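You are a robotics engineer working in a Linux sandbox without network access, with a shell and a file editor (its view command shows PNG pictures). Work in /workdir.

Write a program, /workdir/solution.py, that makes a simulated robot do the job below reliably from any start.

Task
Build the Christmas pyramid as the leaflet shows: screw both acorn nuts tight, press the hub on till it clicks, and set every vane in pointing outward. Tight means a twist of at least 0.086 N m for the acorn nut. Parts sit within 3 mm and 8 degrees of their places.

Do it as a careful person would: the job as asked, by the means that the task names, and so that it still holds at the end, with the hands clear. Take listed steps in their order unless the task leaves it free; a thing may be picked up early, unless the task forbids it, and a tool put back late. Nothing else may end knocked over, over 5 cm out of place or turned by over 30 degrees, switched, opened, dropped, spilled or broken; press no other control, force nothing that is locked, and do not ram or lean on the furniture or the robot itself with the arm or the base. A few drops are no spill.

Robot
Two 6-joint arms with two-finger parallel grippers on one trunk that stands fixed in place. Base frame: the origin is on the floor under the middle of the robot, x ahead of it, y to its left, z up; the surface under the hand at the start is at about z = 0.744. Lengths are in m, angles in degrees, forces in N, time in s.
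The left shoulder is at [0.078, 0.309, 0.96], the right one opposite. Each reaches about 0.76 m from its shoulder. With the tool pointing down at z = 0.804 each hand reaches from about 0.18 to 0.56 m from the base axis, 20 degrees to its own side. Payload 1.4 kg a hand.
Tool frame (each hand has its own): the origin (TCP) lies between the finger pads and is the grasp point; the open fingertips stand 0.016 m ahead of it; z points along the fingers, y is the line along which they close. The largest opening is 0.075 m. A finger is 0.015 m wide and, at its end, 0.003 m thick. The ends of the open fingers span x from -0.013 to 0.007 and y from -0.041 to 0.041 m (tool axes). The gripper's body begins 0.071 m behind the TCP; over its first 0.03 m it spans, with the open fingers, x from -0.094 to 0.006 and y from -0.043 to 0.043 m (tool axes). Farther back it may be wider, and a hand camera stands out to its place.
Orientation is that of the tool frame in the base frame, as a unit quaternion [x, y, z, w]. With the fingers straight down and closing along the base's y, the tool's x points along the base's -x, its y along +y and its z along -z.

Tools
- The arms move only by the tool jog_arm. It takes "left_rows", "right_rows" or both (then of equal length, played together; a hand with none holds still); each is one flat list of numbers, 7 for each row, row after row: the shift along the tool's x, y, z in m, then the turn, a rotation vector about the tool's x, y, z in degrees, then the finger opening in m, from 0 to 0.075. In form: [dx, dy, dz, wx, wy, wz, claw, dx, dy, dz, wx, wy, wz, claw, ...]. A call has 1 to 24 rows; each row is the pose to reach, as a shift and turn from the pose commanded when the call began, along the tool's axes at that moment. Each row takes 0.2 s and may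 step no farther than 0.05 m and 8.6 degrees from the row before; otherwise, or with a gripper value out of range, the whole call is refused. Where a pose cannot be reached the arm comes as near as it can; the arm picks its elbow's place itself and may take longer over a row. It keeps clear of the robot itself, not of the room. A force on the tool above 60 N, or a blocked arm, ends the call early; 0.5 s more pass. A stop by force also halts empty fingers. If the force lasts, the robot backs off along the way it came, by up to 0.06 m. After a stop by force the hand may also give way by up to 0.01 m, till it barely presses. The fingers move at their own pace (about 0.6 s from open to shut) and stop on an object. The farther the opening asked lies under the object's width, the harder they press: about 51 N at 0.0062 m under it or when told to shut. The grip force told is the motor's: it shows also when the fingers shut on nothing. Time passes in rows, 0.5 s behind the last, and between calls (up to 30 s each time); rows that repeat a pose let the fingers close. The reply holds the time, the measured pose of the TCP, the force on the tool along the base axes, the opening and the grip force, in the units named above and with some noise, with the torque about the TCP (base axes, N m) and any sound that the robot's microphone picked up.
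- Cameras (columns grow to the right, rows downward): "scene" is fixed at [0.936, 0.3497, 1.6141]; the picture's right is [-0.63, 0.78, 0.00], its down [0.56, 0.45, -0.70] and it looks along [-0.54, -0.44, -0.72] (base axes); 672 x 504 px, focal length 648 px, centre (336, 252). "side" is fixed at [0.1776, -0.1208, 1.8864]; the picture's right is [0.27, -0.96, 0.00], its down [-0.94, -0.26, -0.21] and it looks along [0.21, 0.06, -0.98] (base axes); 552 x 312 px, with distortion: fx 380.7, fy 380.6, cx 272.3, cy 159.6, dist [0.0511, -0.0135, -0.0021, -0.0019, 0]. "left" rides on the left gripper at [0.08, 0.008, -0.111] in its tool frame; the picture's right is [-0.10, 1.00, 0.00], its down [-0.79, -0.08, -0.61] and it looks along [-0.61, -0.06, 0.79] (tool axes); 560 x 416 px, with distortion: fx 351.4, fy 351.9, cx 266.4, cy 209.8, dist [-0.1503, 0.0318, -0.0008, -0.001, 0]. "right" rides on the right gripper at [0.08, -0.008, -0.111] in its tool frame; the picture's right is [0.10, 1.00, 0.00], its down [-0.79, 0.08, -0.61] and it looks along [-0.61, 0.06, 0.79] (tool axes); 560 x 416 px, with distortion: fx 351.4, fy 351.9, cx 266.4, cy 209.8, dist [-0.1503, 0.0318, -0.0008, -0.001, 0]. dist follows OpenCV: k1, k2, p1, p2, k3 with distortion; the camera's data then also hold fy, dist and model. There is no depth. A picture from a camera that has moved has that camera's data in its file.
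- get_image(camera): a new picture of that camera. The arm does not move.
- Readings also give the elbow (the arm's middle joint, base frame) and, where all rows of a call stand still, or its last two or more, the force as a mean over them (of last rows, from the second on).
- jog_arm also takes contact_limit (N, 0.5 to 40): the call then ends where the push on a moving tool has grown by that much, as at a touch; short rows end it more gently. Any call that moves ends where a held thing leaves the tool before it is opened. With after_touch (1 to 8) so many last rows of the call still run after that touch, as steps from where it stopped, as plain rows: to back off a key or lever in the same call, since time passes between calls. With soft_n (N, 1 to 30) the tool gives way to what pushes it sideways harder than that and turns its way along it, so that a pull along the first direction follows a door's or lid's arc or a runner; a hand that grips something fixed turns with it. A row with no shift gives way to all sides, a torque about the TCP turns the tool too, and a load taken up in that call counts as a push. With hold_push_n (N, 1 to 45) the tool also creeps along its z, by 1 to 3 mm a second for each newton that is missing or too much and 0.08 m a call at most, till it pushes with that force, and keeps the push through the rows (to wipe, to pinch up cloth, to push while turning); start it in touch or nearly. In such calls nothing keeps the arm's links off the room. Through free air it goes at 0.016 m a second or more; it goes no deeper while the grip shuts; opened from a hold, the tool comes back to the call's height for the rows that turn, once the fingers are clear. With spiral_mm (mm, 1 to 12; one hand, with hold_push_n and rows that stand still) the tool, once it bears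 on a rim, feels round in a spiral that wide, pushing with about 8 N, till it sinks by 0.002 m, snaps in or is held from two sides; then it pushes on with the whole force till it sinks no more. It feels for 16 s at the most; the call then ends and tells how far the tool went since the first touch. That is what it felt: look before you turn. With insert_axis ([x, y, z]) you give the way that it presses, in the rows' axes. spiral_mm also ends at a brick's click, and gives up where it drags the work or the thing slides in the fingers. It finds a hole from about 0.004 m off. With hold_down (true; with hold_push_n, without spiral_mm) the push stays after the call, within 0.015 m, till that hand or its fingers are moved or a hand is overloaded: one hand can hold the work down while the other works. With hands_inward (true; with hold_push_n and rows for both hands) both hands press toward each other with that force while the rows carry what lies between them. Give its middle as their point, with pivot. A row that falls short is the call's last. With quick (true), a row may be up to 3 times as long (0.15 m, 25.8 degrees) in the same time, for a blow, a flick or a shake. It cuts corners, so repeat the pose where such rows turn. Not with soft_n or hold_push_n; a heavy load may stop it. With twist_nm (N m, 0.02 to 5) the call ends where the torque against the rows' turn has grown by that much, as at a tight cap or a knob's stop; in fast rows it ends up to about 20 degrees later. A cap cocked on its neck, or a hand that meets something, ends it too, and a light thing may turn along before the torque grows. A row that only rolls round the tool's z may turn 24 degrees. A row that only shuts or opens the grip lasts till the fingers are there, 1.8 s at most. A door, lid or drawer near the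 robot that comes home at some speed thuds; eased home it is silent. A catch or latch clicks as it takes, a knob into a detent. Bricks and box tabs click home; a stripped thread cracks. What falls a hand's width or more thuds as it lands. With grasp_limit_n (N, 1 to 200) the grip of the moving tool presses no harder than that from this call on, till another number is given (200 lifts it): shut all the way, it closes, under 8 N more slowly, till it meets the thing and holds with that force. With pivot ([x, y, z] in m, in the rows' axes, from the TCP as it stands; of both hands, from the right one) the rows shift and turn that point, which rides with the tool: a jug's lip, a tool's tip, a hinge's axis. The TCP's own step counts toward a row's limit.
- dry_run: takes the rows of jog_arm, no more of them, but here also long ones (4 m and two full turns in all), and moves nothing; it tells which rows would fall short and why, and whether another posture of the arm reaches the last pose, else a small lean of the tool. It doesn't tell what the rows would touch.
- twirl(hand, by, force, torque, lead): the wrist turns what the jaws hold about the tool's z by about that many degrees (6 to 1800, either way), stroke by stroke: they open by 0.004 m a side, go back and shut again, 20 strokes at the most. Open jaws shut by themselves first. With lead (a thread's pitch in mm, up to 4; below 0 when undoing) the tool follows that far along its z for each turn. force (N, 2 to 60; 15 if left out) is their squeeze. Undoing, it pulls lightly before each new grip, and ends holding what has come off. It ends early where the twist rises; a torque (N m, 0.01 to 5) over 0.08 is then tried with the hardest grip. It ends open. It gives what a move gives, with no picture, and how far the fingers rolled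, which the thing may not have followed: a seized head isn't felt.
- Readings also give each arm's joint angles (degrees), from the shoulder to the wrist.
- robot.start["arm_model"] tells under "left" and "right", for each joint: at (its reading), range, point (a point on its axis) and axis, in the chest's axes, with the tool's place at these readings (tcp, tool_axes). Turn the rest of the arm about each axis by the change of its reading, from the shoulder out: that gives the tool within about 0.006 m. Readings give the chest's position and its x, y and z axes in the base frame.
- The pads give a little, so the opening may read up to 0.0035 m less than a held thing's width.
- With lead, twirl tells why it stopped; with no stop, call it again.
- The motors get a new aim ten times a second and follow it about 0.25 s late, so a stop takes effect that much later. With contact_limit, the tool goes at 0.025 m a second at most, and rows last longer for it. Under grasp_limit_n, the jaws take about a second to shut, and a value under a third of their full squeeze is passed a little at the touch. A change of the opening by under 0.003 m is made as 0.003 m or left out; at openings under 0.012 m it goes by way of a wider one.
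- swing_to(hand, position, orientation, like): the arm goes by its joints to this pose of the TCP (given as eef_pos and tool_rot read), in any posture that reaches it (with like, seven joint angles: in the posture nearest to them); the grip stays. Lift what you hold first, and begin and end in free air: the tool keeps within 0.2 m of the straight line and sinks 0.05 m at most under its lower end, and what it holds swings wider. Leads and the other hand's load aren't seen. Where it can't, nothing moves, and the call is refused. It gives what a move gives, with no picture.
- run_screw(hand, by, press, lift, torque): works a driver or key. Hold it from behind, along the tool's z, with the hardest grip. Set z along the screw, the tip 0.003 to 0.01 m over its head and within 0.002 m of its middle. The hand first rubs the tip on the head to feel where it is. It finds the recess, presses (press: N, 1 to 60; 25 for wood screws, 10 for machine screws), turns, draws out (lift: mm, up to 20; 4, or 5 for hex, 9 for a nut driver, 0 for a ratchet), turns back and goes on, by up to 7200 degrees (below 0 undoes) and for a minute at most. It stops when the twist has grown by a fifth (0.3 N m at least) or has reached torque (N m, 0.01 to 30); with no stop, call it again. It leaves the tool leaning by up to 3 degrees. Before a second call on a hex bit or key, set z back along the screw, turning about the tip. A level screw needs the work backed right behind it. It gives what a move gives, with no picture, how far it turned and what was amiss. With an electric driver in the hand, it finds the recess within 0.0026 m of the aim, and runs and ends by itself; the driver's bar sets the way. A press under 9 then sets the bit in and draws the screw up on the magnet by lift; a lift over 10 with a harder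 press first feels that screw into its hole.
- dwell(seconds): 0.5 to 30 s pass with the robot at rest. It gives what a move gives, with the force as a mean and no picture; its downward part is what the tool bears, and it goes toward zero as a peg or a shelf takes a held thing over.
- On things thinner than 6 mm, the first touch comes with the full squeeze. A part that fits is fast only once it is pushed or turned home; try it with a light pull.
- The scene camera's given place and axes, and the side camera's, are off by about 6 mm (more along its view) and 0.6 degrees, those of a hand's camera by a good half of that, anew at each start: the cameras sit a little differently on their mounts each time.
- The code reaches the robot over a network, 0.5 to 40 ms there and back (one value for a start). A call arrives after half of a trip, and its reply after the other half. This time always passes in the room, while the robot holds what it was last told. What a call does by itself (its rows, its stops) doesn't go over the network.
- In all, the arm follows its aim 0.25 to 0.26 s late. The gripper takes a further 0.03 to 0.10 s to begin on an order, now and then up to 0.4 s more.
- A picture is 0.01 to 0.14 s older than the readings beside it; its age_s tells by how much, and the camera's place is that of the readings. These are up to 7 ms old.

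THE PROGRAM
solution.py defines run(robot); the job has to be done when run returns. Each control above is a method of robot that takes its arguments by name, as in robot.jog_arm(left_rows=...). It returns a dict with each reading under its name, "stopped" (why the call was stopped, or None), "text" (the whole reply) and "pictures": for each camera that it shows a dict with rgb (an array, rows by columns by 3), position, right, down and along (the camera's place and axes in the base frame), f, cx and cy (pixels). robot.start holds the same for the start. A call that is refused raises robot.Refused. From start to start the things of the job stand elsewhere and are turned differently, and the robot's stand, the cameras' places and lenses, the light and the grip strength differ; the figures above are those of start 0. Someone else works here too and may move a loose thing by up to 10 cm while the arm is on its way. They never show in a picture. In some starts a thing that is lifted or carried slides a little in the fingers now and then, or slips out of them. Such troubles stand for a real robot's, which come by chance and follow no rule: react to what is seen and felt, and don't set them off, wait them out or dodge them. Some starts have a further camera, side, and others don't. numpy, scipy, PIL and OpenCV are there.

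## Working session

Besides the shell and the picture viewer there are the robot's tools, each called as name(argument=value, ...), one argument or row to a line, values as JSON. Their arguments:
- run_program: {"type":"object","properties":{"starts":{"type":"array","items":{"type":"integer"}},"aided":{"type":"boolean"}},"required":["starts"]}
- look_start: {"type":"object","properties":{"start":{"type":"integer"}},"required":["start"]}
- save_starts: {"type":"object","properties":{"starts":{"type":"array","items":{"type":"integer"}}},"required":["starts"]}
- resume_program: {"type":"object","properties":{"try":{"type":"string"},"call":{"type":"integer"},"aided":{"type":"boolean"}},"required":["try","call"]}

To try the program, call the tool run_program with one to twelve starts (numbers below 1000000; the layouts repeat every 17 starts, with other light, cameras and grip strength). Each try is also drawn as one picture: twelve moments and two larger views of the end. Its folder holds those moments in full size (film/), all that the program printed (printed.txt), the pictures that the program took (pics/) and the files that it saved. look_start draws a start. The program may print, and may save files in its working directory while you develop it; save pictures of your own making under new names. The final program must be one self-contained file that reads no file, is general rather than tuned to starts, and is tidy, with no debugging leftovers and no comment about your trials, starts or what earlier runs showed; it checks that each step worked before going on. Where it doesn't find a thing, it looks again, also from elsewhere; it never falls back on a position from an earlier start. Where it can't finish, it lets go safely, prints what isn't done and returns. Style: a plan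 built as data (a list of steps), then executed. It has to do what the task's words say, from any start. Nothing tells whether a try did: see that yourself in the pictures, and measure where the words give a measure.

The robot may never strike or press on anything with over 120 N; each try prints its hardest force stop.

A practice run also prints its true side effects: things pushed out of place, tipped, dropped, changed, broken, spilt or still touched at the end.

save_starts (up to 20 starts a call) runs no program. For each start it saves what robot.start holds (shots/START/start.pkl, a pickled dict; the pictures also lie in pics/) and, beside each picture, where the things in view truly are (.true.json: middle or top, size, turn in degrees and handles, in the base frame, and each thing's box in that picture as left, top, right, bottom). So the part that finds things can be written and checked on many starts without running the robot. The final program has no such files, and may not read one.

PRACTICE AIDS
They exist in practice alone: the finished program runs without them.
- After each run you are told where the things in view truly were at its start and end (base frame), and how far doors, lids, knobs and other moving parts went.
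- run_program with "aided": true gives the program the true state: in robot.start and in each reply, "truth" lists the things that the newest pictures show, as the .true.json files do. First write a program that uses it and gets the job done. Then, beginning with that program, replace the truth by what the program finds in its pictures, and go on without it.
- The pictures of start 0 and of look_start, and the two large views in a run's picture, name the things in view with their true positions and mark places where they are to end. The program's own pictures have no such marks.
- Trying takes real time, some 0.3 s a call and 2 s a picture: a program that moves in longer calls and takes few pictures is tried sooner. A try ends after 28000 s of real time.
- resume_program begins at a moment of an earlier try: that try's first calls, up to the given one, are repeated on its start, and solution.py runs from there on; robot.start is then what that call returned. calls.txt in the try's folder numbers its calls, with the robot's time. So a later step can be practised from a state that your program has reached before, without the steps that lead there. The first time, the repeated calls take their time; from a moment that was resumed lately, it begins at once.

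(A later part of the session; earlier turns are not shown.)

```bash
cd /workdir && ls -la . src w runs && wc -l src/* && cat src/10_math.py src/20_shapes.py
```

```text
.:
total 36
drwxr-xr-x  8 agent agent 4096 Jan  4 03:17 .
drwxr-xr-x 22 root  root  4096 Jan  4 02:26 ..
drwxr-xr-x  2 agent agent 4096 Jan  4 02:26 pics
drwxr-xr-x 18 agent agent 4096 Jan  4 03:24 runs
drwxr-xr-x 35 agent agent 4096 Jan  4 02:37 shots
-rw-r--r--  1 agent agent 1440 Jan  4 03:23 solution.py
drwxr-xr-x  2 agent agent 4096 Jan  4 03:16 src
drwxr-xr-x  3 agent agent 4096 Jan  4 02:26 start0
drwxr-xr-x  3 agent agent 4096 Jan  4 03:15 w

runs:
total 72
drwxr-xr-x 18 agent agent 4096 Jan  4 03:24 .
drwxr-xr-x  8 agent agent 4096 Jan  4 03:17 ..
drwxr-xr-x  3 agent agent 4096 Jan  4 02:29 002_start5
drwxr-xr-x  4 agent agent 4096 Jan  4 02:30 003_start0
drwxr-xr-x  4 agent agent 4096 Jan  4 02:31 004_start0
drwxr-xr-x  4 agent agent 4096 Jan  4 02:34 005_start5
drwxr-xr-x  4 agent agent 4096 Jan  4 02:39 007_start0
drwxr-xr-x  4 agent agent 4096 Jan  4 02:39 007_start22
drwxr-xr-x  4 agent agent 4096 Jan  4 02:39 007_start5
drwxr-xr-x  4 agent agent 4096 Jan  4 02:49 008_start22
drwxr-xr-x  4 agent agent 4096 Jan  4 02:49 008_start6
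drwxr-xr-x  4 agent agent 4096 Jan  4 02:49 008_start9
drwxr-xr-x  4 agent agent 4096 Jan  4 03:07 009_start0
drwxr-xr-x  4 agent agent 4096 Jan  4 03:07 009_start22
drwxr-xr-x  4 agent agent 4096 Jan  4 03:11 010_start22
drwxr-xr-x  4 agent agent 4096 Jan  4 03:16 011_start6
drwxr-xr-x  4 agent agent 4096 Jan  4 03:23 012_start6
drwxr-xr-x  4 agent agent 4096 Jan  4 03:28 013_start6

src:
total 64
drwxr-xr-x 2 agent agent  4096 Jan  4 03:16 .
drwxr-xr-x 8 agent agent  4096 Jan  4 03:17 ..
-rw-r--r-- 1 agent agent  2925 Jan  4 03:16 10_math.py
-rw-r--r-- 1 agent agent  9552 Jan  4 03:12 20_shapes.py
-rw-r--r-- 1 agent agent  4879 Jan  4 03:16 30_arm.py
-rw-r--r-- 1 agent agent 14392 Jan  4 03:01 40_vision.py
-rw-r--r-- 1 agent agent  4063 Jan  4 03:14 50_parts.py
-rw-r--r-- 1 agent agent  9604 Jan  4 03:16 60_hand.py

w:
total 7352
drwxr-xr-x 3 agent agent    4096 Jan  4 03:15 .
drwxr-xr-x 8 agent agent    4096 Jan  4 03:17 ..
drwxr-xr-x 2 agent agent    4096 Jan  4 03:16 __pycache__
-rw-r--r-- 1 agent agent 3455904 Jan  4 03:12 a.png
-rw-r--r-- 1 agent agent 2684426 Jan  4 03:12 b.png
-rw-r--r-- 1 agent agent  771506 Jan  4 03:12 c.png
-rw-r--r-- 1 agent agent  297859 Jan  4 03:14 cal.pkl
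-rw-r--r-- 1 agent agent     386 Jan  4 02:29 cam0.py
-rw-r--r-- 1 agent agent  172712 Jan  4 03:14 cams.pkl
-rw-r--r-- 1 agent agent    7088 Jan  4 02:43 cams5.pkl
-rw-r--r-- 1 agent agent    3581 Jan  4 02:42 dev.py
-rw-r--r-- 1 agent agent    2305 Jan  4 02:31 exp.py
-rw-r--r-- 1 agent agent    1320 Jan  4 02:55 g.py
-rw-r--r-- 1 agent agent    2158 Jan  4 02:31 kin.py
-rw-r--r-- 1 agent agent     852 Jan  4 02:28 mont.py
-rw-r--r-- 1 agent agent    2706 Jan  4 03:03 par.json
-rw-r--r-- 1 agent agent    1034 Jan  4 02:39 plot.py
-rw-r--r-- 1 agent agent    5016 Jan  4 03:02 pm.py
-rw-r--r-- 1 agent agent     556 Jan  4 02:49 show.py
-rw-r--r-- 1 agent agent    1641 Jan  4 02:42 t1.py
-rw-r--r-- 1 agent agent    2107 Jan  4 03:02 t10.py
-rw-r--r-- 1 agent agent     530 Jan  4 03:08 t11.py
-rw-r--r-- 1 agent agent     683 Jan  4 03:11 t12.py
-rw-r--r-- 1 agent agent    2126 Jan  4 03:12 t13.py
-rw-r--r-- 1 agent agent     857 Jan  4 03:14 t14.py
-rw-r--r-- 1 agent agent    1546 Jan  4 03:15 t15.py
-rw-r--r-- 1 agent agent    2975 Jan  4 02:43 t2.py
-rw-r--r-- 1 agent agent    1444 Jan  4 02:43 t3.py
-rw-r--r-- 1 agent agent     764 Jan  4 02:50 t4.py
-rw-r--r-- 1 agent agent    1759 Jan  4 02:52 t5.py
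-rw-r--r-- 1 agent agent     829 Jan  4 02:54 t6.py
-rw-r--r-- 1 agent agent    2935 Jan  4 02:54 t7.py
-rw-r--r-- 1 agent agent    1123 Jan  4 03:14 t8.py
-rw-r--r-- 1 agent agent     586 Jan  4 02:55 t9.py
-rw-r--r-- 1 agent agent     504 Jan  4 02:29 truth.py
-rw-r--r-- 1 agent agent     804 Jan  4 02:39 zoom.py
  105 src/10_math.py
  194 src/20_shapes.py
   84 src/30_arm.py
  276 src/40_vision.py
   84 src/50_parts.py
  187 src/60_hand.py
  930 total
import itertools
from collections import namedtuple

import cv2
import numpy as np
from scipy.linalg import block_diag
from scipy.spatial import ConvexHull
from scipy.spatial.transform import Rotation

MM = 0.001
DEG = np.pi / 180
HANDS = ("left", "right")
X, Y, Z = np.eye(3)


# ---------------------------------------------------------------------------
# Poses: 4 x 4 matrices. Most helpers also take stacks of them.
# ---------------------------------------------------------------------------

def norm(v):
    return np.sqrt(np.sum(np.square(v), axis=-1))


def unit(v):
    v = np.asarray(v, float)
    return v / np.maximum(norm(v), 1e-12)[..., None]


def rot(vector):
    """Rotation matrix of a rotation vector."""
    return Rotation.from_rotvec(np.asarray(vector, float)).as_matrix()


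def rotvec(matrix):
    return Rotation.from_matrix(matrix).as_rotvec()


def pose(rotation=np.eye(3), position=(0, 0, 0)):
    rotation, position = np.asarray(rotation), np.asarray(position)
    result = np.zeros(np.broadcast_shapes(rotation.shape[:-2], position.shape[:-1]) + (4, 4))
    result[..., :3, :3] = rotation
    result[..., :3, 3] = position
    result[..., 3, 3] = 1
    return result


def shift(vector):
    return pose(position=vector)


def spin(angle):
    """Pose turned about z."""
    return pose(rot(np.multiply.outer(angle, Z)))


def inverse(m):
    back = np.swapaxes(m[..., :3, :3], -1, -2)
    return pose(back, -(back @ m[..., :3, 3:])[..., 0])


def apply(m, points):
    points = np.asarray(points, float)
    origin = m[..., :3, 3] if points.ndim == 1 else m[..., None, :3, 3]
    return points @ np.swapaxes(m[..., :3, :3], -1, -2) + origin


def nudged(m, twist):
    """m shifted by twist[:3] and turned about its own origin by twist[3:]."""
    return pose(rot(twist[..., 3:]) @ m[..., :3, :3], m[..., :3, 3] + twist[..., :3])


def difference(a, b):
    """The twist that nudges b onto a."""
    turn = rotvec(a[..., :3, :3] @ np.swapaxes(b[..., :3, :3], -1, -2))
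    return np.concatenate([a[..., :3, 3] - b[..., :3, 3], turn], axis=-1)


def angle_between(a, b):
    return np.arccos(np.clip(np.sum(unit(a) * unit(b), axis=-1), -1, 1))


def heading(v):
    return np.arctan2(v[..., 1], v[..., 0])


def wrapped(angle, period=2 * np.pi):
    return (angle + period / 2) % period - period / 2


def tilt_onto(a, b):
    """The smallest rotation that takes direction a to direction b."""
    axis = np.cross(a, b)
    return rot((unit(axis) if norm(axis) > 1e-9 else X) * angle_between(a, b))


def spread(position, turn):
    """Covariance of a twist from standard deviations in mm and degrees."""
    return np.diag(np.r_[np.broadcast_to(position, 3) * MM, np.broadcast_to(turn, 3) * DEG] ** 2)


def lever(offset):
    """Carries a twist over to an origin that lies at offset from its own."""
    result = np.eye(6)
    result[:3, 3:] = np.cross(np.eye(3), offset).T
    return result


# ---------------------------------------------------------------------------
# Solids. Each tells which edges a camera sees on it, which sight lines it
# blocks and how far points are from it. They are given in millimetres.
# ---------------------------------------------------------------------------

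def points_along(starts, ends, step):
    """Evenly spaced points on segments, and the segment of each."""
    counts = np.maximum(np.round(norm(ends - starts) / step).astype(int), 1)
    index = np.repeat(np.arange(len(counts)), counts)
    fraction = (np.arange(len(index)) - (np.cumsum(counts) - counts)[index] + 0.5) / counts[index]
    return starts[index] + (ends - starts)[index] * fraction[:, None], index


class Turned:
    """A solid of revolution about an upright axis.

    The profile runs from bottom to top in (radius, height) pairs; a third entry
    marks a ring that shows as a line even where it is not on the outline.
    """

    def __init__(self, profile, at=(0, 0), paint=None):
        self.paint = paint
        self.at = np.r_[at, 0] * MM
        self.r, self.z = np.array([p[:2] for p in profile], float).T * MM
        self.ring = np.array([len(p) > 2 for p in profile])
        walls = unit(np.c_[np.diff(self.z), -np.diff(self.r)])
        self.normals = np.vstack([[0, -1], walls, [0, 1]])
        around = np.linspace(0, 2 * np.pi, 16, endpoint=False)
        self.corners = self.on_rings(np.repeat(np.arange(len(self.r)), 16), np.tile(around, len(self.r)))

    def on_rings(self, index, angle):
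        return self.at + np.c_[self.r[index] * np.cos(angle), self.r[index] * np.sin(angle), self.z[index]]

    def edges(self, eye, step):
        eye = eye - self.at
        reach, bearing = np.hypot(*eye[:2]), heading(eye)
        counts = np.where(self.r > 0.3 * MM, np.maximum(2 * np.pi * self.r / step, 8), 0).astype(int)
        index = np.repeat(np.arange(len(counts)), counts)
        angle = 2 * np.pi * (np.arange(len(index)) - (np.cumsum(counts) - counts)[index]) / counts[index]
        sight = np.c_[reach * np.cos(angle) - self.r[index], eye[2] - self.z[index]]
        below = np.sum(sight * self.normals[index], axis=1) > 0
        above = np.sum(sight * self.normals[index + 1], axis=1) > 0
        keep = (below != above) | (below & self.ring[index])
        angle = angle[keep] + bearing
        points = [self.on_rings(index[keep], angle)]
        tangents = [np.c_[-np.sin(angle), np.cos(angle), np.zeros(len(angle))]]
        out, up = self.normals[1:-1].T
        cosine = (out * self.r[:-1] - up * (eye[2] - self.z[:-1])) / np.maximum(out * reach, 1e-9)
        length = np.hypot(np.diff(self.r), np.diff(self.z))
        walls = np.flatnonzero((np.abs(cosine) < 1) & (length > 0.4 * step))
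        for side in (-1, 1):
            angle = bearing + side * np.arccos(cosine[walls])
            starts, ends = self.on_rings(walls, angle), self.on_rings(walls + 1, angle)
            line, index = points_along(starts, ends, step)
            points.append(line)
            tangents.append(unit(ends - starts)[index])
        return np.vstack(points), np.vstack(tangents)

    def blocks(self, eye, points, grow):
        eye, ray = eye - self.at, points - eye
        walls = np.flatnonzero(np.diff(self.z) > 1e-6)
        z0, z1 = self.z[walls], self.z[walls + 1]
        slope = (self.r[walls + 1] - self.r[walls]) / (z1 - z0)
        rise = np.where(np.abs(ray[:, 2:]) < 1e-9, 1e-9, ray[:, 2:])
        ta, tb = (z0 - eye[2]) / rise, (z1 - eye[2]) / rise
        t0 = np.maximum(np.minimum(ta, tb), 0)
        t1 = np.minimum(np.maximum(ta, tb), 1 - 0.5 * MM / norm(ray)[:, None])
        r0, dr = self.r[walls] + grow + slope * (eye[2] - z0), slope * rise
        a = np.sum(ray[:, :2] ** 2, axis=1)[:, None] - dr ** 2
        b = (ray[:, :2] @ eye[:2])[:, None] - r0 * dr
        c = eye[:2] @ eye[:2] - r0 ** 2
        nearest = np.clip(-b / np.maximum(a, 1e-12), t0, t1)
        inside = np.minimum.reduce([(a * t + 2 * b) * t + c for t in (t0, t1, nearest)]) < 0
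        return np.any(inside & (t0 < t1), axis=1)

    def distance(self, points):
        points = points - self.at
        height = points[:, 2]
        radial = norm(points[:, :2]) - np.interp(height, self.z, self.r)
        axial = np.maximum(self.z[0] - height, height - self.z[-1])
        direct = np.where((radial > 0) & (axial > 0), np.hypot(radial, axial), np.maximum(radial, axial))
        out = np.maximum(norm(points[:, :2])[:, None] - self.r, 0)
        return np.minimum(direct, np.hypot(out, height[:, None] - self.z).min(axis=1))


class Convex:
    """The convex hull of some corners."""

    def __init__(self, corners, paint=None, crease=50):
        self.paint = paint
        self.corners = np.asarray(corners, float) * MM
        hull = ConvexHull(self.corners)
        _, distinct = np.unique(np.round(hull.equations, 5) + 0.0, axis=0, return_index=True)
        self.planes = hull.equations[distinct]
        found = {}
        for face, neighbours in enumerate(hull.neighbors):
            for other in neighbours:
                pair = hull.equations[[face, other], :3]
                if pair[0] @ pair[1] < 0.9999:
                    found[tuple(np.intersect1d(hull.simplices[face], hull.simplices[other]))] = pair
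        self.ends = self.corners[np.array(sorted(found))]
        self.faces = np.array([found[key] for key in sorted(found)])
        self.sharp = angle_between(self.faces[:, 0], self.faces[:, 1]) > crease * DEG

    def edges(self, eye, step):
        facing = np.einsum("efk,ek->ef", self.faces, eye - self.ends[:, 0]) > 0
        ends = self.ends[(facing[:, 0] != facing[:, 1]) | (facing[:, 0] & self.sharp)]
        ends = ends[norm(ends[:, 1] - ends[:, 0]) > 0.7 * step]
        points, index = points_along(ends[:, 0], ends[:, 1], step)
        return points, unit(ends[:, 1] - ends[:, 0])[index]

    def blocks(self, eye, points, grow):
        ray = points - eye
        speed = ray @ self.planes[:, :3].T
        speed[np.abs(speed) < 1e-12] = 1e-12
        t = (grow - self.planes[:, :3] @ eye - self.planes[:, 3]) / speed
        enter = np.where(speed < 0, t, 0).max(axis=1)
        leave = np.minimum(np.where(speed > 0, t, 1).min(axis=1), 1 - 0.5 * MM / norm(ray))
        return np.maximum(enter, 0) < leave

    def distance(self, points):
        return (points @ self.planes[:, :3].T + self.planes[:, 3]).max(axis=1)


def box(xs, ys, zs, paint=None):
    return Convex(list(itertools.product(xs, ys, zs)), paint)


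class Rim:
    """The mouth of a hole in a face that looks up: round, or square with the given turn."""

    def __init__(self, centre, radius, square=None):
        self.centre, self.radius, self.square = np.asarray(centre, float) * MM, radius * MM, square

    def edges(self, eye, step):
        if eye[2] - self.centre[2] < 0.12 * norm(eye - self.centre):
            return np.zeros((0, 3)), np.zeros((0, 3))
        if self.square is None:
            angle = np.linspace(0, 2 * np.pi, max(int(2 * np.pi * self.radius / step), 10), endpoint=False)
            out = np.c_[np.cos(angle), np.sin(angle), np.zeros(len(angle))]
            return self.centre + self.radius * out, np.cross(Z, out)
        angle = self.square + np.pi / 4 + np.arange(5) * np.pi / 2
        corners = self.centre + np.sqrt(2) * self.radius * np.c_[np.cos(angle), np.sin(angle), np.zeros(5)]
        points, index = points_along(corners[:-1], corners[1:], step)
        return points, unit(np.diff(corners, axis=0))[index]


class Line:
    """An edge that runs through the given corners."""

    def __init__(self, corners):
        self.corners = np.asarray(corners, float) * MM

    def edges(self, eye, step):
        points, index = points_along(self.corners[:-1], self.corners[1:], step)
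        return points, unit(np.diff(self.corners, axis=0))[index]


class Shape:
    """Solids and rims that make one rigid thing. Hidden solids block and collide but give no edges."""

    def __init__(self, solids, rims=(), hidden=()):
        self.drawn = list(solids) + list(rims)
        self.solids = list(solids) + list(hidden)
        self.corners = np.vstack([solid.corners for solid in self.solids])
        self.bounds = [(solid.corners.min(axis=0), solid.corners.max(axis=0)) for solid in self.solids]
        self.centre = (self.corners.min(axis=0) + self.corners.max(axis=0)) / 2
        self.radius = norm(self.corners - self.centre).max()

    def edges(self, eye, step):
        points, tangents = zip(*(item.edges(eye, step) for item in self.drawn))
        return np.vstack(points), np.vstack(tangents)

    def blocks(self, eye, points, grow):
        blocked = np.zeros(len(points), bool)
        rays = unit(points - eye)
        for solid, (low, high) in zip(self.solids, self.bounds):
            middle = (low + high) / 2 - eye
            near = middle @ middle - (rays @ middle) ** 2 < (norm(high - low) / 2 + abs(grow)) ** 2
            near &= ~blocked
            if near.any():
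                blocked[near] = solid.blocks(eye, points[near], grow)
        return blocked

    def distance(self, points, limit):
        """Distance of points from the shape, exact only below limit."""
        result = np.full(len(points), limit)
        for solid, (low, high) in zip(self.solids, self.bounds):
            near = np.flatnonzero(np.all((points > low - limit) & (points < high + limit), axis=1))
            if len(near):
                result[near] = np.minimum(result[near], solid.distance(points[near]))
        return result
```

```bash
cd /workdir && cat src/30_arm.py src/40_vision.py
```

```text
# ---------------------------------------------------------------------------
# The arm: a turning foot, three joints in one plane, and a two-joint wrist.
# ---------------------------------------------------------------------------

class Arm:
    """Forward and inverse kinematics from robot.start["arm_model"]."""

    def __init__(self, start, side):
        model, self.side = start["arm_model"][side], side
        chest = pose(np.array(start["chest axes"]).T, start["chest position"])
        self.moving = [k for k, (low, high) in enumerate(model["range"]) if high > low]
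        self.at = np.radians(model["at"])[self.moving]
        self.limits = np.radians(model["range"])[self.moving]
        self.points = apply(chest, np.array(model["point"])[self.moving])
        self.axes = unit(np.array(model["axis"])[self.moving] @ chest[:3, :3].T)
        self.crosses = [np.cross(np.eye(3), axis) for axis in self.axes]
        self.tool = chest @ pose(Rotation.from_matrix(np.array(model["tool_axes"]).T).as_matrix(), model["tcp"])
        self.foot = self.points[0]
        wrist = self.points[5] + self.axes[5] * (self.axes[5] @ (self.points[4] - self.points[5]))
        self.wrist = apply(inverse(self.tool), wrist)
        outward = np.cross(self.axes[1], Z)
        self.bearing = heading(outward)
        chain = np.vstack([self.points[1:4], wrist]) - self.foot
        flat = chain @ outward + 1j * chain[:, 2]
        self.shoulder, self.links = flat[0], np.diff(flat)

    def frames(self, joints):
        """How each link has moved from the model's posture."""
        moved, result = np.eye(4), []
        for k in range(6):
            angle, cross = (joints[..., k] - self.at[k])[..., None, None], self.crosses[k]
            turn = np.eye(3) + np.sin(angle) * cross + (1 - np.cos(angle)) * (cross @ cross)
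            moved = moved @ pose(turn, self.points[k] - turn @ self.points[k])
            result.append(moved)
        return result

    def forward(self, joints):
        return self.frames(joints)[-1] @ self.tool

    def skeleton(self, joints):
        """Foot, shoulder, elbow, the forearm's end and the wrist's centre."""
        frames = self.frames(joints)
        points = [apply(frames[k], self.points[k]) for k in range(4)]
        return np.stack(points + [apply(frames[5] @ self.tool, self.wrist)], axis=-2)

    def jacobian(self, joints):
        frames = self.frames(joints)
        axes = np.array([frame[:3, :3] @ axis for frame, axis in zip(frames, self.axes)])
        points = np.array([apply(frame, point) for frame, point in zip(frames, self.points)])
        return np.hstack([np.cross(axes, (frames[5] @ self.tool)[:3, 3] - points), axes]).T

    def solve(self, tools):
        """Joint angles for tool poses, and the angle left to the nearest limit (below 0: out of reach)."""
        wrist = apply(tools, self.wrist) - self.foot
        outward = unit(wrist * [1, 1, 0])
        across = np.cross(Z, outward)
        ahead = tools[..., :3, 2]
        last = np.sum(ahead * outward, axis=-1) + 1j * ahead[..., 2]
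        last = last / np.maximum(np.abs(last), 1e-9) * abs(self.links[2])
        span = np.sum(wrist * outward, axis=-1) + 1j * wrist[..., 2] - last - self.shoulder
        upper, fore = np.abs(self.links[:2])
        cosine = (np.abs(span) ** 2 - upper ** 2 - fore ** 2) / (2 * upper * fore)
        bend = np.exp(-1j * np.arccos(np.clip(cosine, -1, 1)))
        first = span / (upper + fore * bend)
        pitch = [-np.angle(now / then) for now, then in zip((first, first * bend, last), self.links)]
        sway = np.arcsin(np.clip(np.sum(ahead * across, axis=-1), -1, 1)) - np.arcsin(self.tool[:3, 2] @ self.axes[1])
        sway = sway * np.sign(np.cross(self.axes[4], self.tool[:3, 2]) @ self.axes[1])
        turn = wrapped(heading(outward) - self.bearing) * self.axes[0, 2]
        joints = self.at + np.stack([turn, pitch[0], pitch[1] - pitch[0], pitch[2] - pitch[1], sway, 0 * sway], axis=-1)
        rest = inverse(self.forward(joints)) @ tools
        roll = heading(rest[..., :3, 0]) * np.sign(self.axes[5] @ self.tool[:3, 2])
        joints[..., 5] = wrapped(joints[..., 5] + roll)
        room = np.minimum(joints - self.limits[:, 0], self.limits[:, 1] - joints).min(axis=-1)
        return joints, np.where(cosine > 1, np.minimum(room, 0) + 1 - cosine, room)

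    def read(self, reply):
        """Joint angles, from their own coarse readings and the finer reading of the tool's place."""
        joints = np.radians(reply[self.side + "_joint angles"])[self.moving]
        tool = pose(Rotation.from_quat(reply[self.side + "_tool_rot"]).as_matrix(), reply[self.side + "_eef_pos"])
        slope = self.jacobian(joints)
        mixed = slope @ slope.T + spread(0.08, 0.07) / (0.035 * DEG) ** 2
        return joints + slope.T @ np.linalg.solve(mixed, difference(tool, self.forward(joints)))


# ---------------------------------------------------------------------------
# Seeing: shapes are laid over the edges in a picture.
# ---------------------------------------------------------------------------

class Node:
    """A pose with its covariance, fixed to a parent or to the room."""

    def __init__(self, local, cov=None, parent=None, shape=None, name=""):
        self.local, self.parent, self.shape, self.name = local, parent, shape, name
        self.cov = np.zeros((6, 6)) if cov is None else cov
        self.margin = -0.3 * MM

    @property
    def pose(self):
        return self.local if self.parent is None else self.parent.pose @ self.local

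    @property
    def position(self):
        return self.pose[:3, 3]

    @property
    def axis(self):
        return self.pose[:3, 2]

    @property
    def middle(self):
        return apply(self.pose, self.shape.centre)

    def rides_on(self, other):
        return self is other or (self.parent is not None and self.parent.rides_on(other))

    def fix_to(self, parent):
        self.local = self.pose if parent is None else inverse(parent.pose) @ self.pose
        self.parent = parent


class View:
    """One picture and the node of the camera that took it."""

    BINS = 12

    def __init__(self, picture, camera, blockers=()):
        self.camera, self.blockers = camera, list(blockers)
        self.rgb = np.asarray(picture["rgb"], np.float32)
        self.size = np.array(self.rgb.shape[1::-1])
        self.focal = np.array([picture["f"], picture.get("fy", picture["f"])], float)
        self.centre = np.array([picture["cx"], picture["cy"]], float) - 0.5
        self.lens = np.asarray(picture.get("dist", np.zeros(5)), float)
        red, green, blue = np.moveaxis(self.rgb, -1, 0)
        channels = np.dstack([(red + 2 * green + blue) / 4, red - green, (red + green) / 2 - blue])
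        self.channels = cv2.GaussianBlur(channels, (0, 0), 0.6)
        self.smooth = cv2.GaussianBlur(self.rgb, (0, 0), 1.2)
        self._find_edges(cv2.GaussianBlur(channels, (0, 0), 1.0))

    def _find_edges(self, channels):
        gx, gy = (cv2.Sobel(channels, cv2.CV_32F, *order, scale=1 / 8) for order in ((1, 0), (0, 1)))
        xx, xy, yy = (np.sum(a * b, axis=2) for a, b in ((gx, gx), (gx, gy), (gy, gy)))
        strength = np.sqrt((xx + yy + np.hypot(xx - yy, 2 * xy)) / 2)
        angle = np.arctan2(2 * xy, xx - yy) / 2
        self.noise = max(float(np.percentile(strength, 35)), 0.5)
        v, u = np.indices(strength.shape, np.float32)
        ahead, behind = (cv2.remap(strength, u + s * np.cos(angle), v + s * np.sin(angle), cv2.INTER_LINEAR)
                         for s in (1, -1))
        ridge = (strength >= ahead) & (strength > behind) & (strength > 1.0 + 2.2 * self.noise)
        offset = ((ahead - behind)[ridge] / (2 * (2 * strength - ahead - behind)[ridge] + 1e-6))
        self.edge_angle = angle[ridge]
        self.edge_cell = np.argwhere(ridge)
        self.edge_pixel = self.edge_cell[:, ::-1] + offset[:, None] * np.c_[np.cos(angle[ridge]), np.sin(angle[ridge])]
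        self.edge_weight = strength[ridge] / (strength[ridge] + 2.5)
        self._nearest = None

    @property
    def nearest(self):
        """For each direction and pixel, the number of the nearest edge point that runs that way."""
        if self._nearest is None:
            self._nearest = np.zeros((self.BINS,) + self.rgb.shape[:2], np.int32)
            for k in range(self.BINS):
                chosen = np.flatnonzero(np.abs(wrapped(self.edge_angle - k * np.pi / self.BINS, np.pi)) < 19 * DEG)
                if len(chosen):
                    empty = np.ones(self.rgb.shape[:2], np.uint8)
                    empty[tuple(self.edge_cell[chosen].T)] = 0
                    labels = cv2.distanceTransformWithLabels(empty, cv2.DIST_L2, 5, labelType=cv2.DIST_LABEL_PIXEL)[1]
                    self._nearest[k] = chosen[np.clip(labels - 1, 0, len(chosen) - 1)]
        return self._nearest

    def pixels(self, points):
        """Where points appear, and whether that is inside the picture."""
        seen = apply(inverse(self.camera.pose), points)
        flat = np.clip(seen[..., :2] / np.maximum(seen[..., 2:], 1e-3), -2, 2)
        x, y = flat[..., 0], flat[..., 1]
        k1, k2, p1, p2, k3 = self.lens
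        r2 = x * x + y * y
        gain = 1 + r2 * (k1 + r2 * (k2 + r2 * k3))
        bent = np.stack([x * gain + 2 * p1 * x * y + p2 * (r2 + 2 * x * x),
                         y * gain + 2 * p2 * x * y + p1 * (r2 + 2 * y * y)], axis=-1)
        pixels = bent * self.focal + self.centre
        inside = (seen[..., 2] > 0.03) & (r2 < 1.8) & np.all((pixels > 3) & (pixels < self.size - 4), axis=-1)
        return pixels, inside

    def rays(self, pixels):
        matrix = np.array([[self.focal[0], 0, self.centre[0]], [0, self.focal[1], self.centre[1]], [0, 0, 1]])
        flat = cv2.undistortPoints(np.asarray(pixels, float).reshape(-1, 1, 2), matrix, self.lens)[:, 0]
        return unit(np.c_[flat, np.ones(len(flat))]) @ self.camera.pose[:3, :3].T

    def visible(self, points, blockers):
        result = self.pixels(points)[1]
        for node in blockers:
            if result.any():
                back = inverse(node.pose)
                result[result] = ~node.shape.blocks(apply(back, self.camera.position),
                                                    apply(back, points[result]), node.margin)
        return result

    def colours(self, pixels):
        u, v = np.clip(np.round(pixels).astype(int), 0, self.size - 1).T
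        return self.smooth[v.T, u.T]

    def crossings(self, pixels, normals, reach=5):
        """Offsets along the normals, and weights, of the clearest edges near each pixel."""
        steps = np.arange(-reach - 1, reach + 1.1, 0.5)
        along = np.c_[-normals[:, 1], normals[:, 0]]
        profile = 0
        for side in (-1.5, -0.5, 0.5, 1.5):
            grid = ((pixels + side * along)[:, None] + normals[:, None] * steps[:, None]).astype(np.float32)
            profile = profile + cv2.remap(self.channels, grid, None, cv2.INTER_CUBIC, borderMode=cv2.BORDER_REPLICATE) / 4
        slope = norm(profile[:, 2:] - profile[:, :-2])
        before, here, after = slope[:, :-2], slope[:, 1:-1], slope[:, 2:]
        around = cv2.dilate(slope, np.ones((1, 13), np.uint8))[:, 1:-1]
        peak = (here >= before) & (here > after) & (here > 0.22 * around)
        excess = np.maximum(here - 2.2 * self.noise, 0) * peak
        weights = excess / (excess + 2.0)
        offsets = steps[2:-2] + np.clip(0.25 * (after - before) / (2 * here - before - after + 1e-6), -0.3, 0.3)
        best = np.argsort(-weights, axis=1)[:, :3]
        return np.take_along_axis(offsets, best, 1), np.take_along_axis(weights, best, 1)


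class Outline:
    """The edge points of one thing that one view should show."""

    def __init__(self, view, thing, blockers, spacing=3.0):
        self.view, self.thing = view, thing
        eye = apply(inverse(thing.pose), view.camera.position)
        spacing *= max(1.0, (thing.shape.radius / 0.09) ** 0.6)
        points, tangents = thing.shape.edges(eye, spacing * norm(eye - thing.shape.centre) / view.focal[0])
        keep = view.visible(apply(thing.pose, points), [thing])
        self.whole = len(points) - np.sum(view.pixels(apply(thing.pose, points))[1] & ~keep)
        keep[keep] = view.visible(apply(thing.pose, points[keep]), [b for b in blockers + view.blockers if b is not thing])
        self.points, self.tangents = points[keep], tangents[keep]

    def projected(self, free=()):
        """Pixels, edge normals, and how the pixels move with a twist of each free node."""
        view, where = self.view, self.thing.pose
        points = apply(where, self.points)
        probes = view.pixels(points + np.vstack([np.zeros(3), np.eye(3) * 1e-5])[:, None])[0]
        gradient = np.moveaxis(probes[1:] - probes[0], 0, 2) / 1e-5
        along = unit(np.einsum("nij,nj->ni", gradient, self.tangents @ where[:3, :3].T))
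        motion = np.zeros((len(points), 2, 6 * len(free)))
        for k, node in enumerate(free):
            sign = int(self.thing.rides_on(node)) - int(view.camera.rides_on(node))
            if sign:
                axes = sign * (np.eye(3) if node.parent is None else node.parent.pose[:3, :3])
                motion[:, :, 6 * k:6 * k + 3] = gradient @ axes
                motion[:, :, 6 * k + 3:6 * k + 6] = np.cross((points - node.position)[:, None], gradient) @ axes
        return probes[0], np.c_[-along[:, 1], along[:, 0]], motion

    def support(self, tolerance=1.0):
        """For each point, how well an edge in the picture bears it out (0 to 1)."""
        if not len(self.points):
            return np.zeros(0)
        pixels, normals, _ = self.projected()
        offsets, weights = self.view.crossings(pixels, normals, reach=3)
        return np.max(weights * np.exp(-0.5 * (offsets / tolerance) ** 2), axis=1)


class Fit:
    """Moves free nodes, as far as their covariances allow, till the things' outlines lie on edges."""

    EDGE_SIGMA = 1.3

    def __init__(self, views, things, free, blockers):
        self.views, self.things, self.free, self.blockers = views, things, free, blockers
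        self.priors = [node.local for node in free]
        self.roots = np.zeros((6 * len(free),) * 2)
        for k, node in enumerate(free):
            values, vectors = np.linalg.eigh(node.cov)
            self.roots[6 * k:6 * k + 6, 6 * k:6 * k + 6] = vectors * np.sqrt(np.maximum(values, 0))
        self.state = np.zeros(6 * len(free))
        self.information = np.eye(len(self.state))
        self.count, self.quality, self.outlines = 0, 0.0, []

    def place(self, state):
        self.state = state
        for node, prior, twist in zip(self.free, self.priors, (self.roots @ state).reshape(-1, 6)):
            node.local = nudged(prior, twist)

    def undo(self):
        self.place(0 * self.state)

    def trace(self):
        outlines = (Outline(view, thing, self.blockers) for view in self.views for thing in self.things)
        self.outlines = [outline for outline in outlines if len(outline.points) > 2]
        return bool(self.outlines)

    def search(self, tries=60, width=6.0):
        """Coarse stage: pulls many starts onto the nearest edges and keeps the best."""
        if not self.trace():
            return self
        rng = np.random.default_rng(0)
        states = self.state + rng.normal(size=(tries, len(self.state))) * np.linspace(0, 1.7, tries)[:, None] ** 0.5
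        stride = 1 + sum(len(outline.points) for outline in self.outlines) // 400
        groups = []
        for outline in self.outlines:
            pixels, normals, motion = (a[::stride] for a in outline.projected(self.free))
            bins = np.round(heading(normals) / np.pi * View.BINS).astype(int) % View.BINS
            groups.append((outline.view, pixels, normals, motion @ self.roots, bins))
        slopes = np.vstack([np.einsum("ni,nik->nk", group[2], group[3]) for group in groups])
        for sigma in np.r_[np.geomspace(width, 1.2, 8), 1.2]:
            gaps, weights = [], []
            for view, pixels, normals, motion, bins in groups:
                moved = pixels + np.moveaxis(motion @ (states - self.state).T, 2, 0)
                cell = np.clip(np.round(moved).astype(int), 0, view.size - 1)
                edge = view.nearest[bins, cell[..., 1], cell[..., 0]]
                offset = view.edge_pixel[edge] - moved
                gaps.append(np.sum(offset * normals, axis=2))
                miss = (0.7 * gaps[-1] ** 2 + 0.3 * np.sum(offset ** 2, axis=2)) / sigma ** 2
                weights.append(view.edge_weight[edge] / (1 + miss / 3) ** 2)
            gaps, weights = np.hstack(gaps), np.hstack(weights)
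            scores = weights.sum(axis=1) * stride - 0.6 * np.sum(states ** 2, axis=1)
            weights = weights * stride / (sigma * self.EDGE_SIGMA) ** 2
            matrices = (slopes.T * weights[:, None]) @ slopes + np.eye(len(self.state))
            states = states + np.linalg.solve(matrices, ((weights * gaps) @ slopes - states)[..., None])[..., 0]
        self.place(states[np.argmax(scores)])
        return self

    def refine(self, widths=(1.5, 0.9)):
        """Fine stage: weighted least squares on edges found across the outlines."""
        self.count, self.quality = 0, 0.0
        for width in widths:
            if not self.trace():
                return self
            slopes, offsets, strengths = [], [], []
            for outline in self.outlines:
                pixels, normals, motion = outline.projected(self.free)
                found = outline.view.crossings(pixels, normals)
                slopes.append(np.einsum("ni,nik->nk", normals, motion) @ self.roots)
                offsets.append(found[0])
                strengths.append(found[1])
            slopes, offsets, strengths = np.vstack(slopes), np.vstack(offsets), np.vstack(strengths)
            state = self.state
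            for sigma in np.geomspace(width, 0.7, 6):
                gaps = offsets - (slopes @ (state - self.state))[:, None]
                likely = strengths * np.exp(-0.5 * (gaps / sigma) ** 2)
                shares = likely / (likely.sum(axis=1, keepdims=True) + 0.25) / self.EDGE_SIGMA ** 2
                self.information = (slopes.T * shares.sum(axis=1)) @ slopes + np.eye(len(state))
                state = state + np.linalg.solve(self.information, np.sum(shares * gaps, axis=1) @ slopes - state)
            self.place(state)
            self.count = len(gaps)
            self.quality = float(np.mean(np.max(strengths * np.exp(-0.5 * gaps ** 2), axis=1)))
        return self

    def covariance(self, node):
        k = 6 * self.free.index(node)
        return (self.roots @ np.linalg.solve(self.information, self.roots.T))[k:k + 6, k:k + 6]

    def support(self, thing, view=None):
        """Mean support and number of the visible edge points of one thing."""
        values = [o.support() for o in self.outlines if o.thing is thing and view in (None, o.view)]
        values = np.concatenate(values + [np.zeros(0)])
        return (float(values.mean()) if len(values) else 0.0), len(values)


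def camera_pose(picture):
    axes = np.array([picture["right"], picture["down"], picture["along"]], float).T
    return pose(Rotation.from_matrix(axes).as_matrix(), picture["position"])
```

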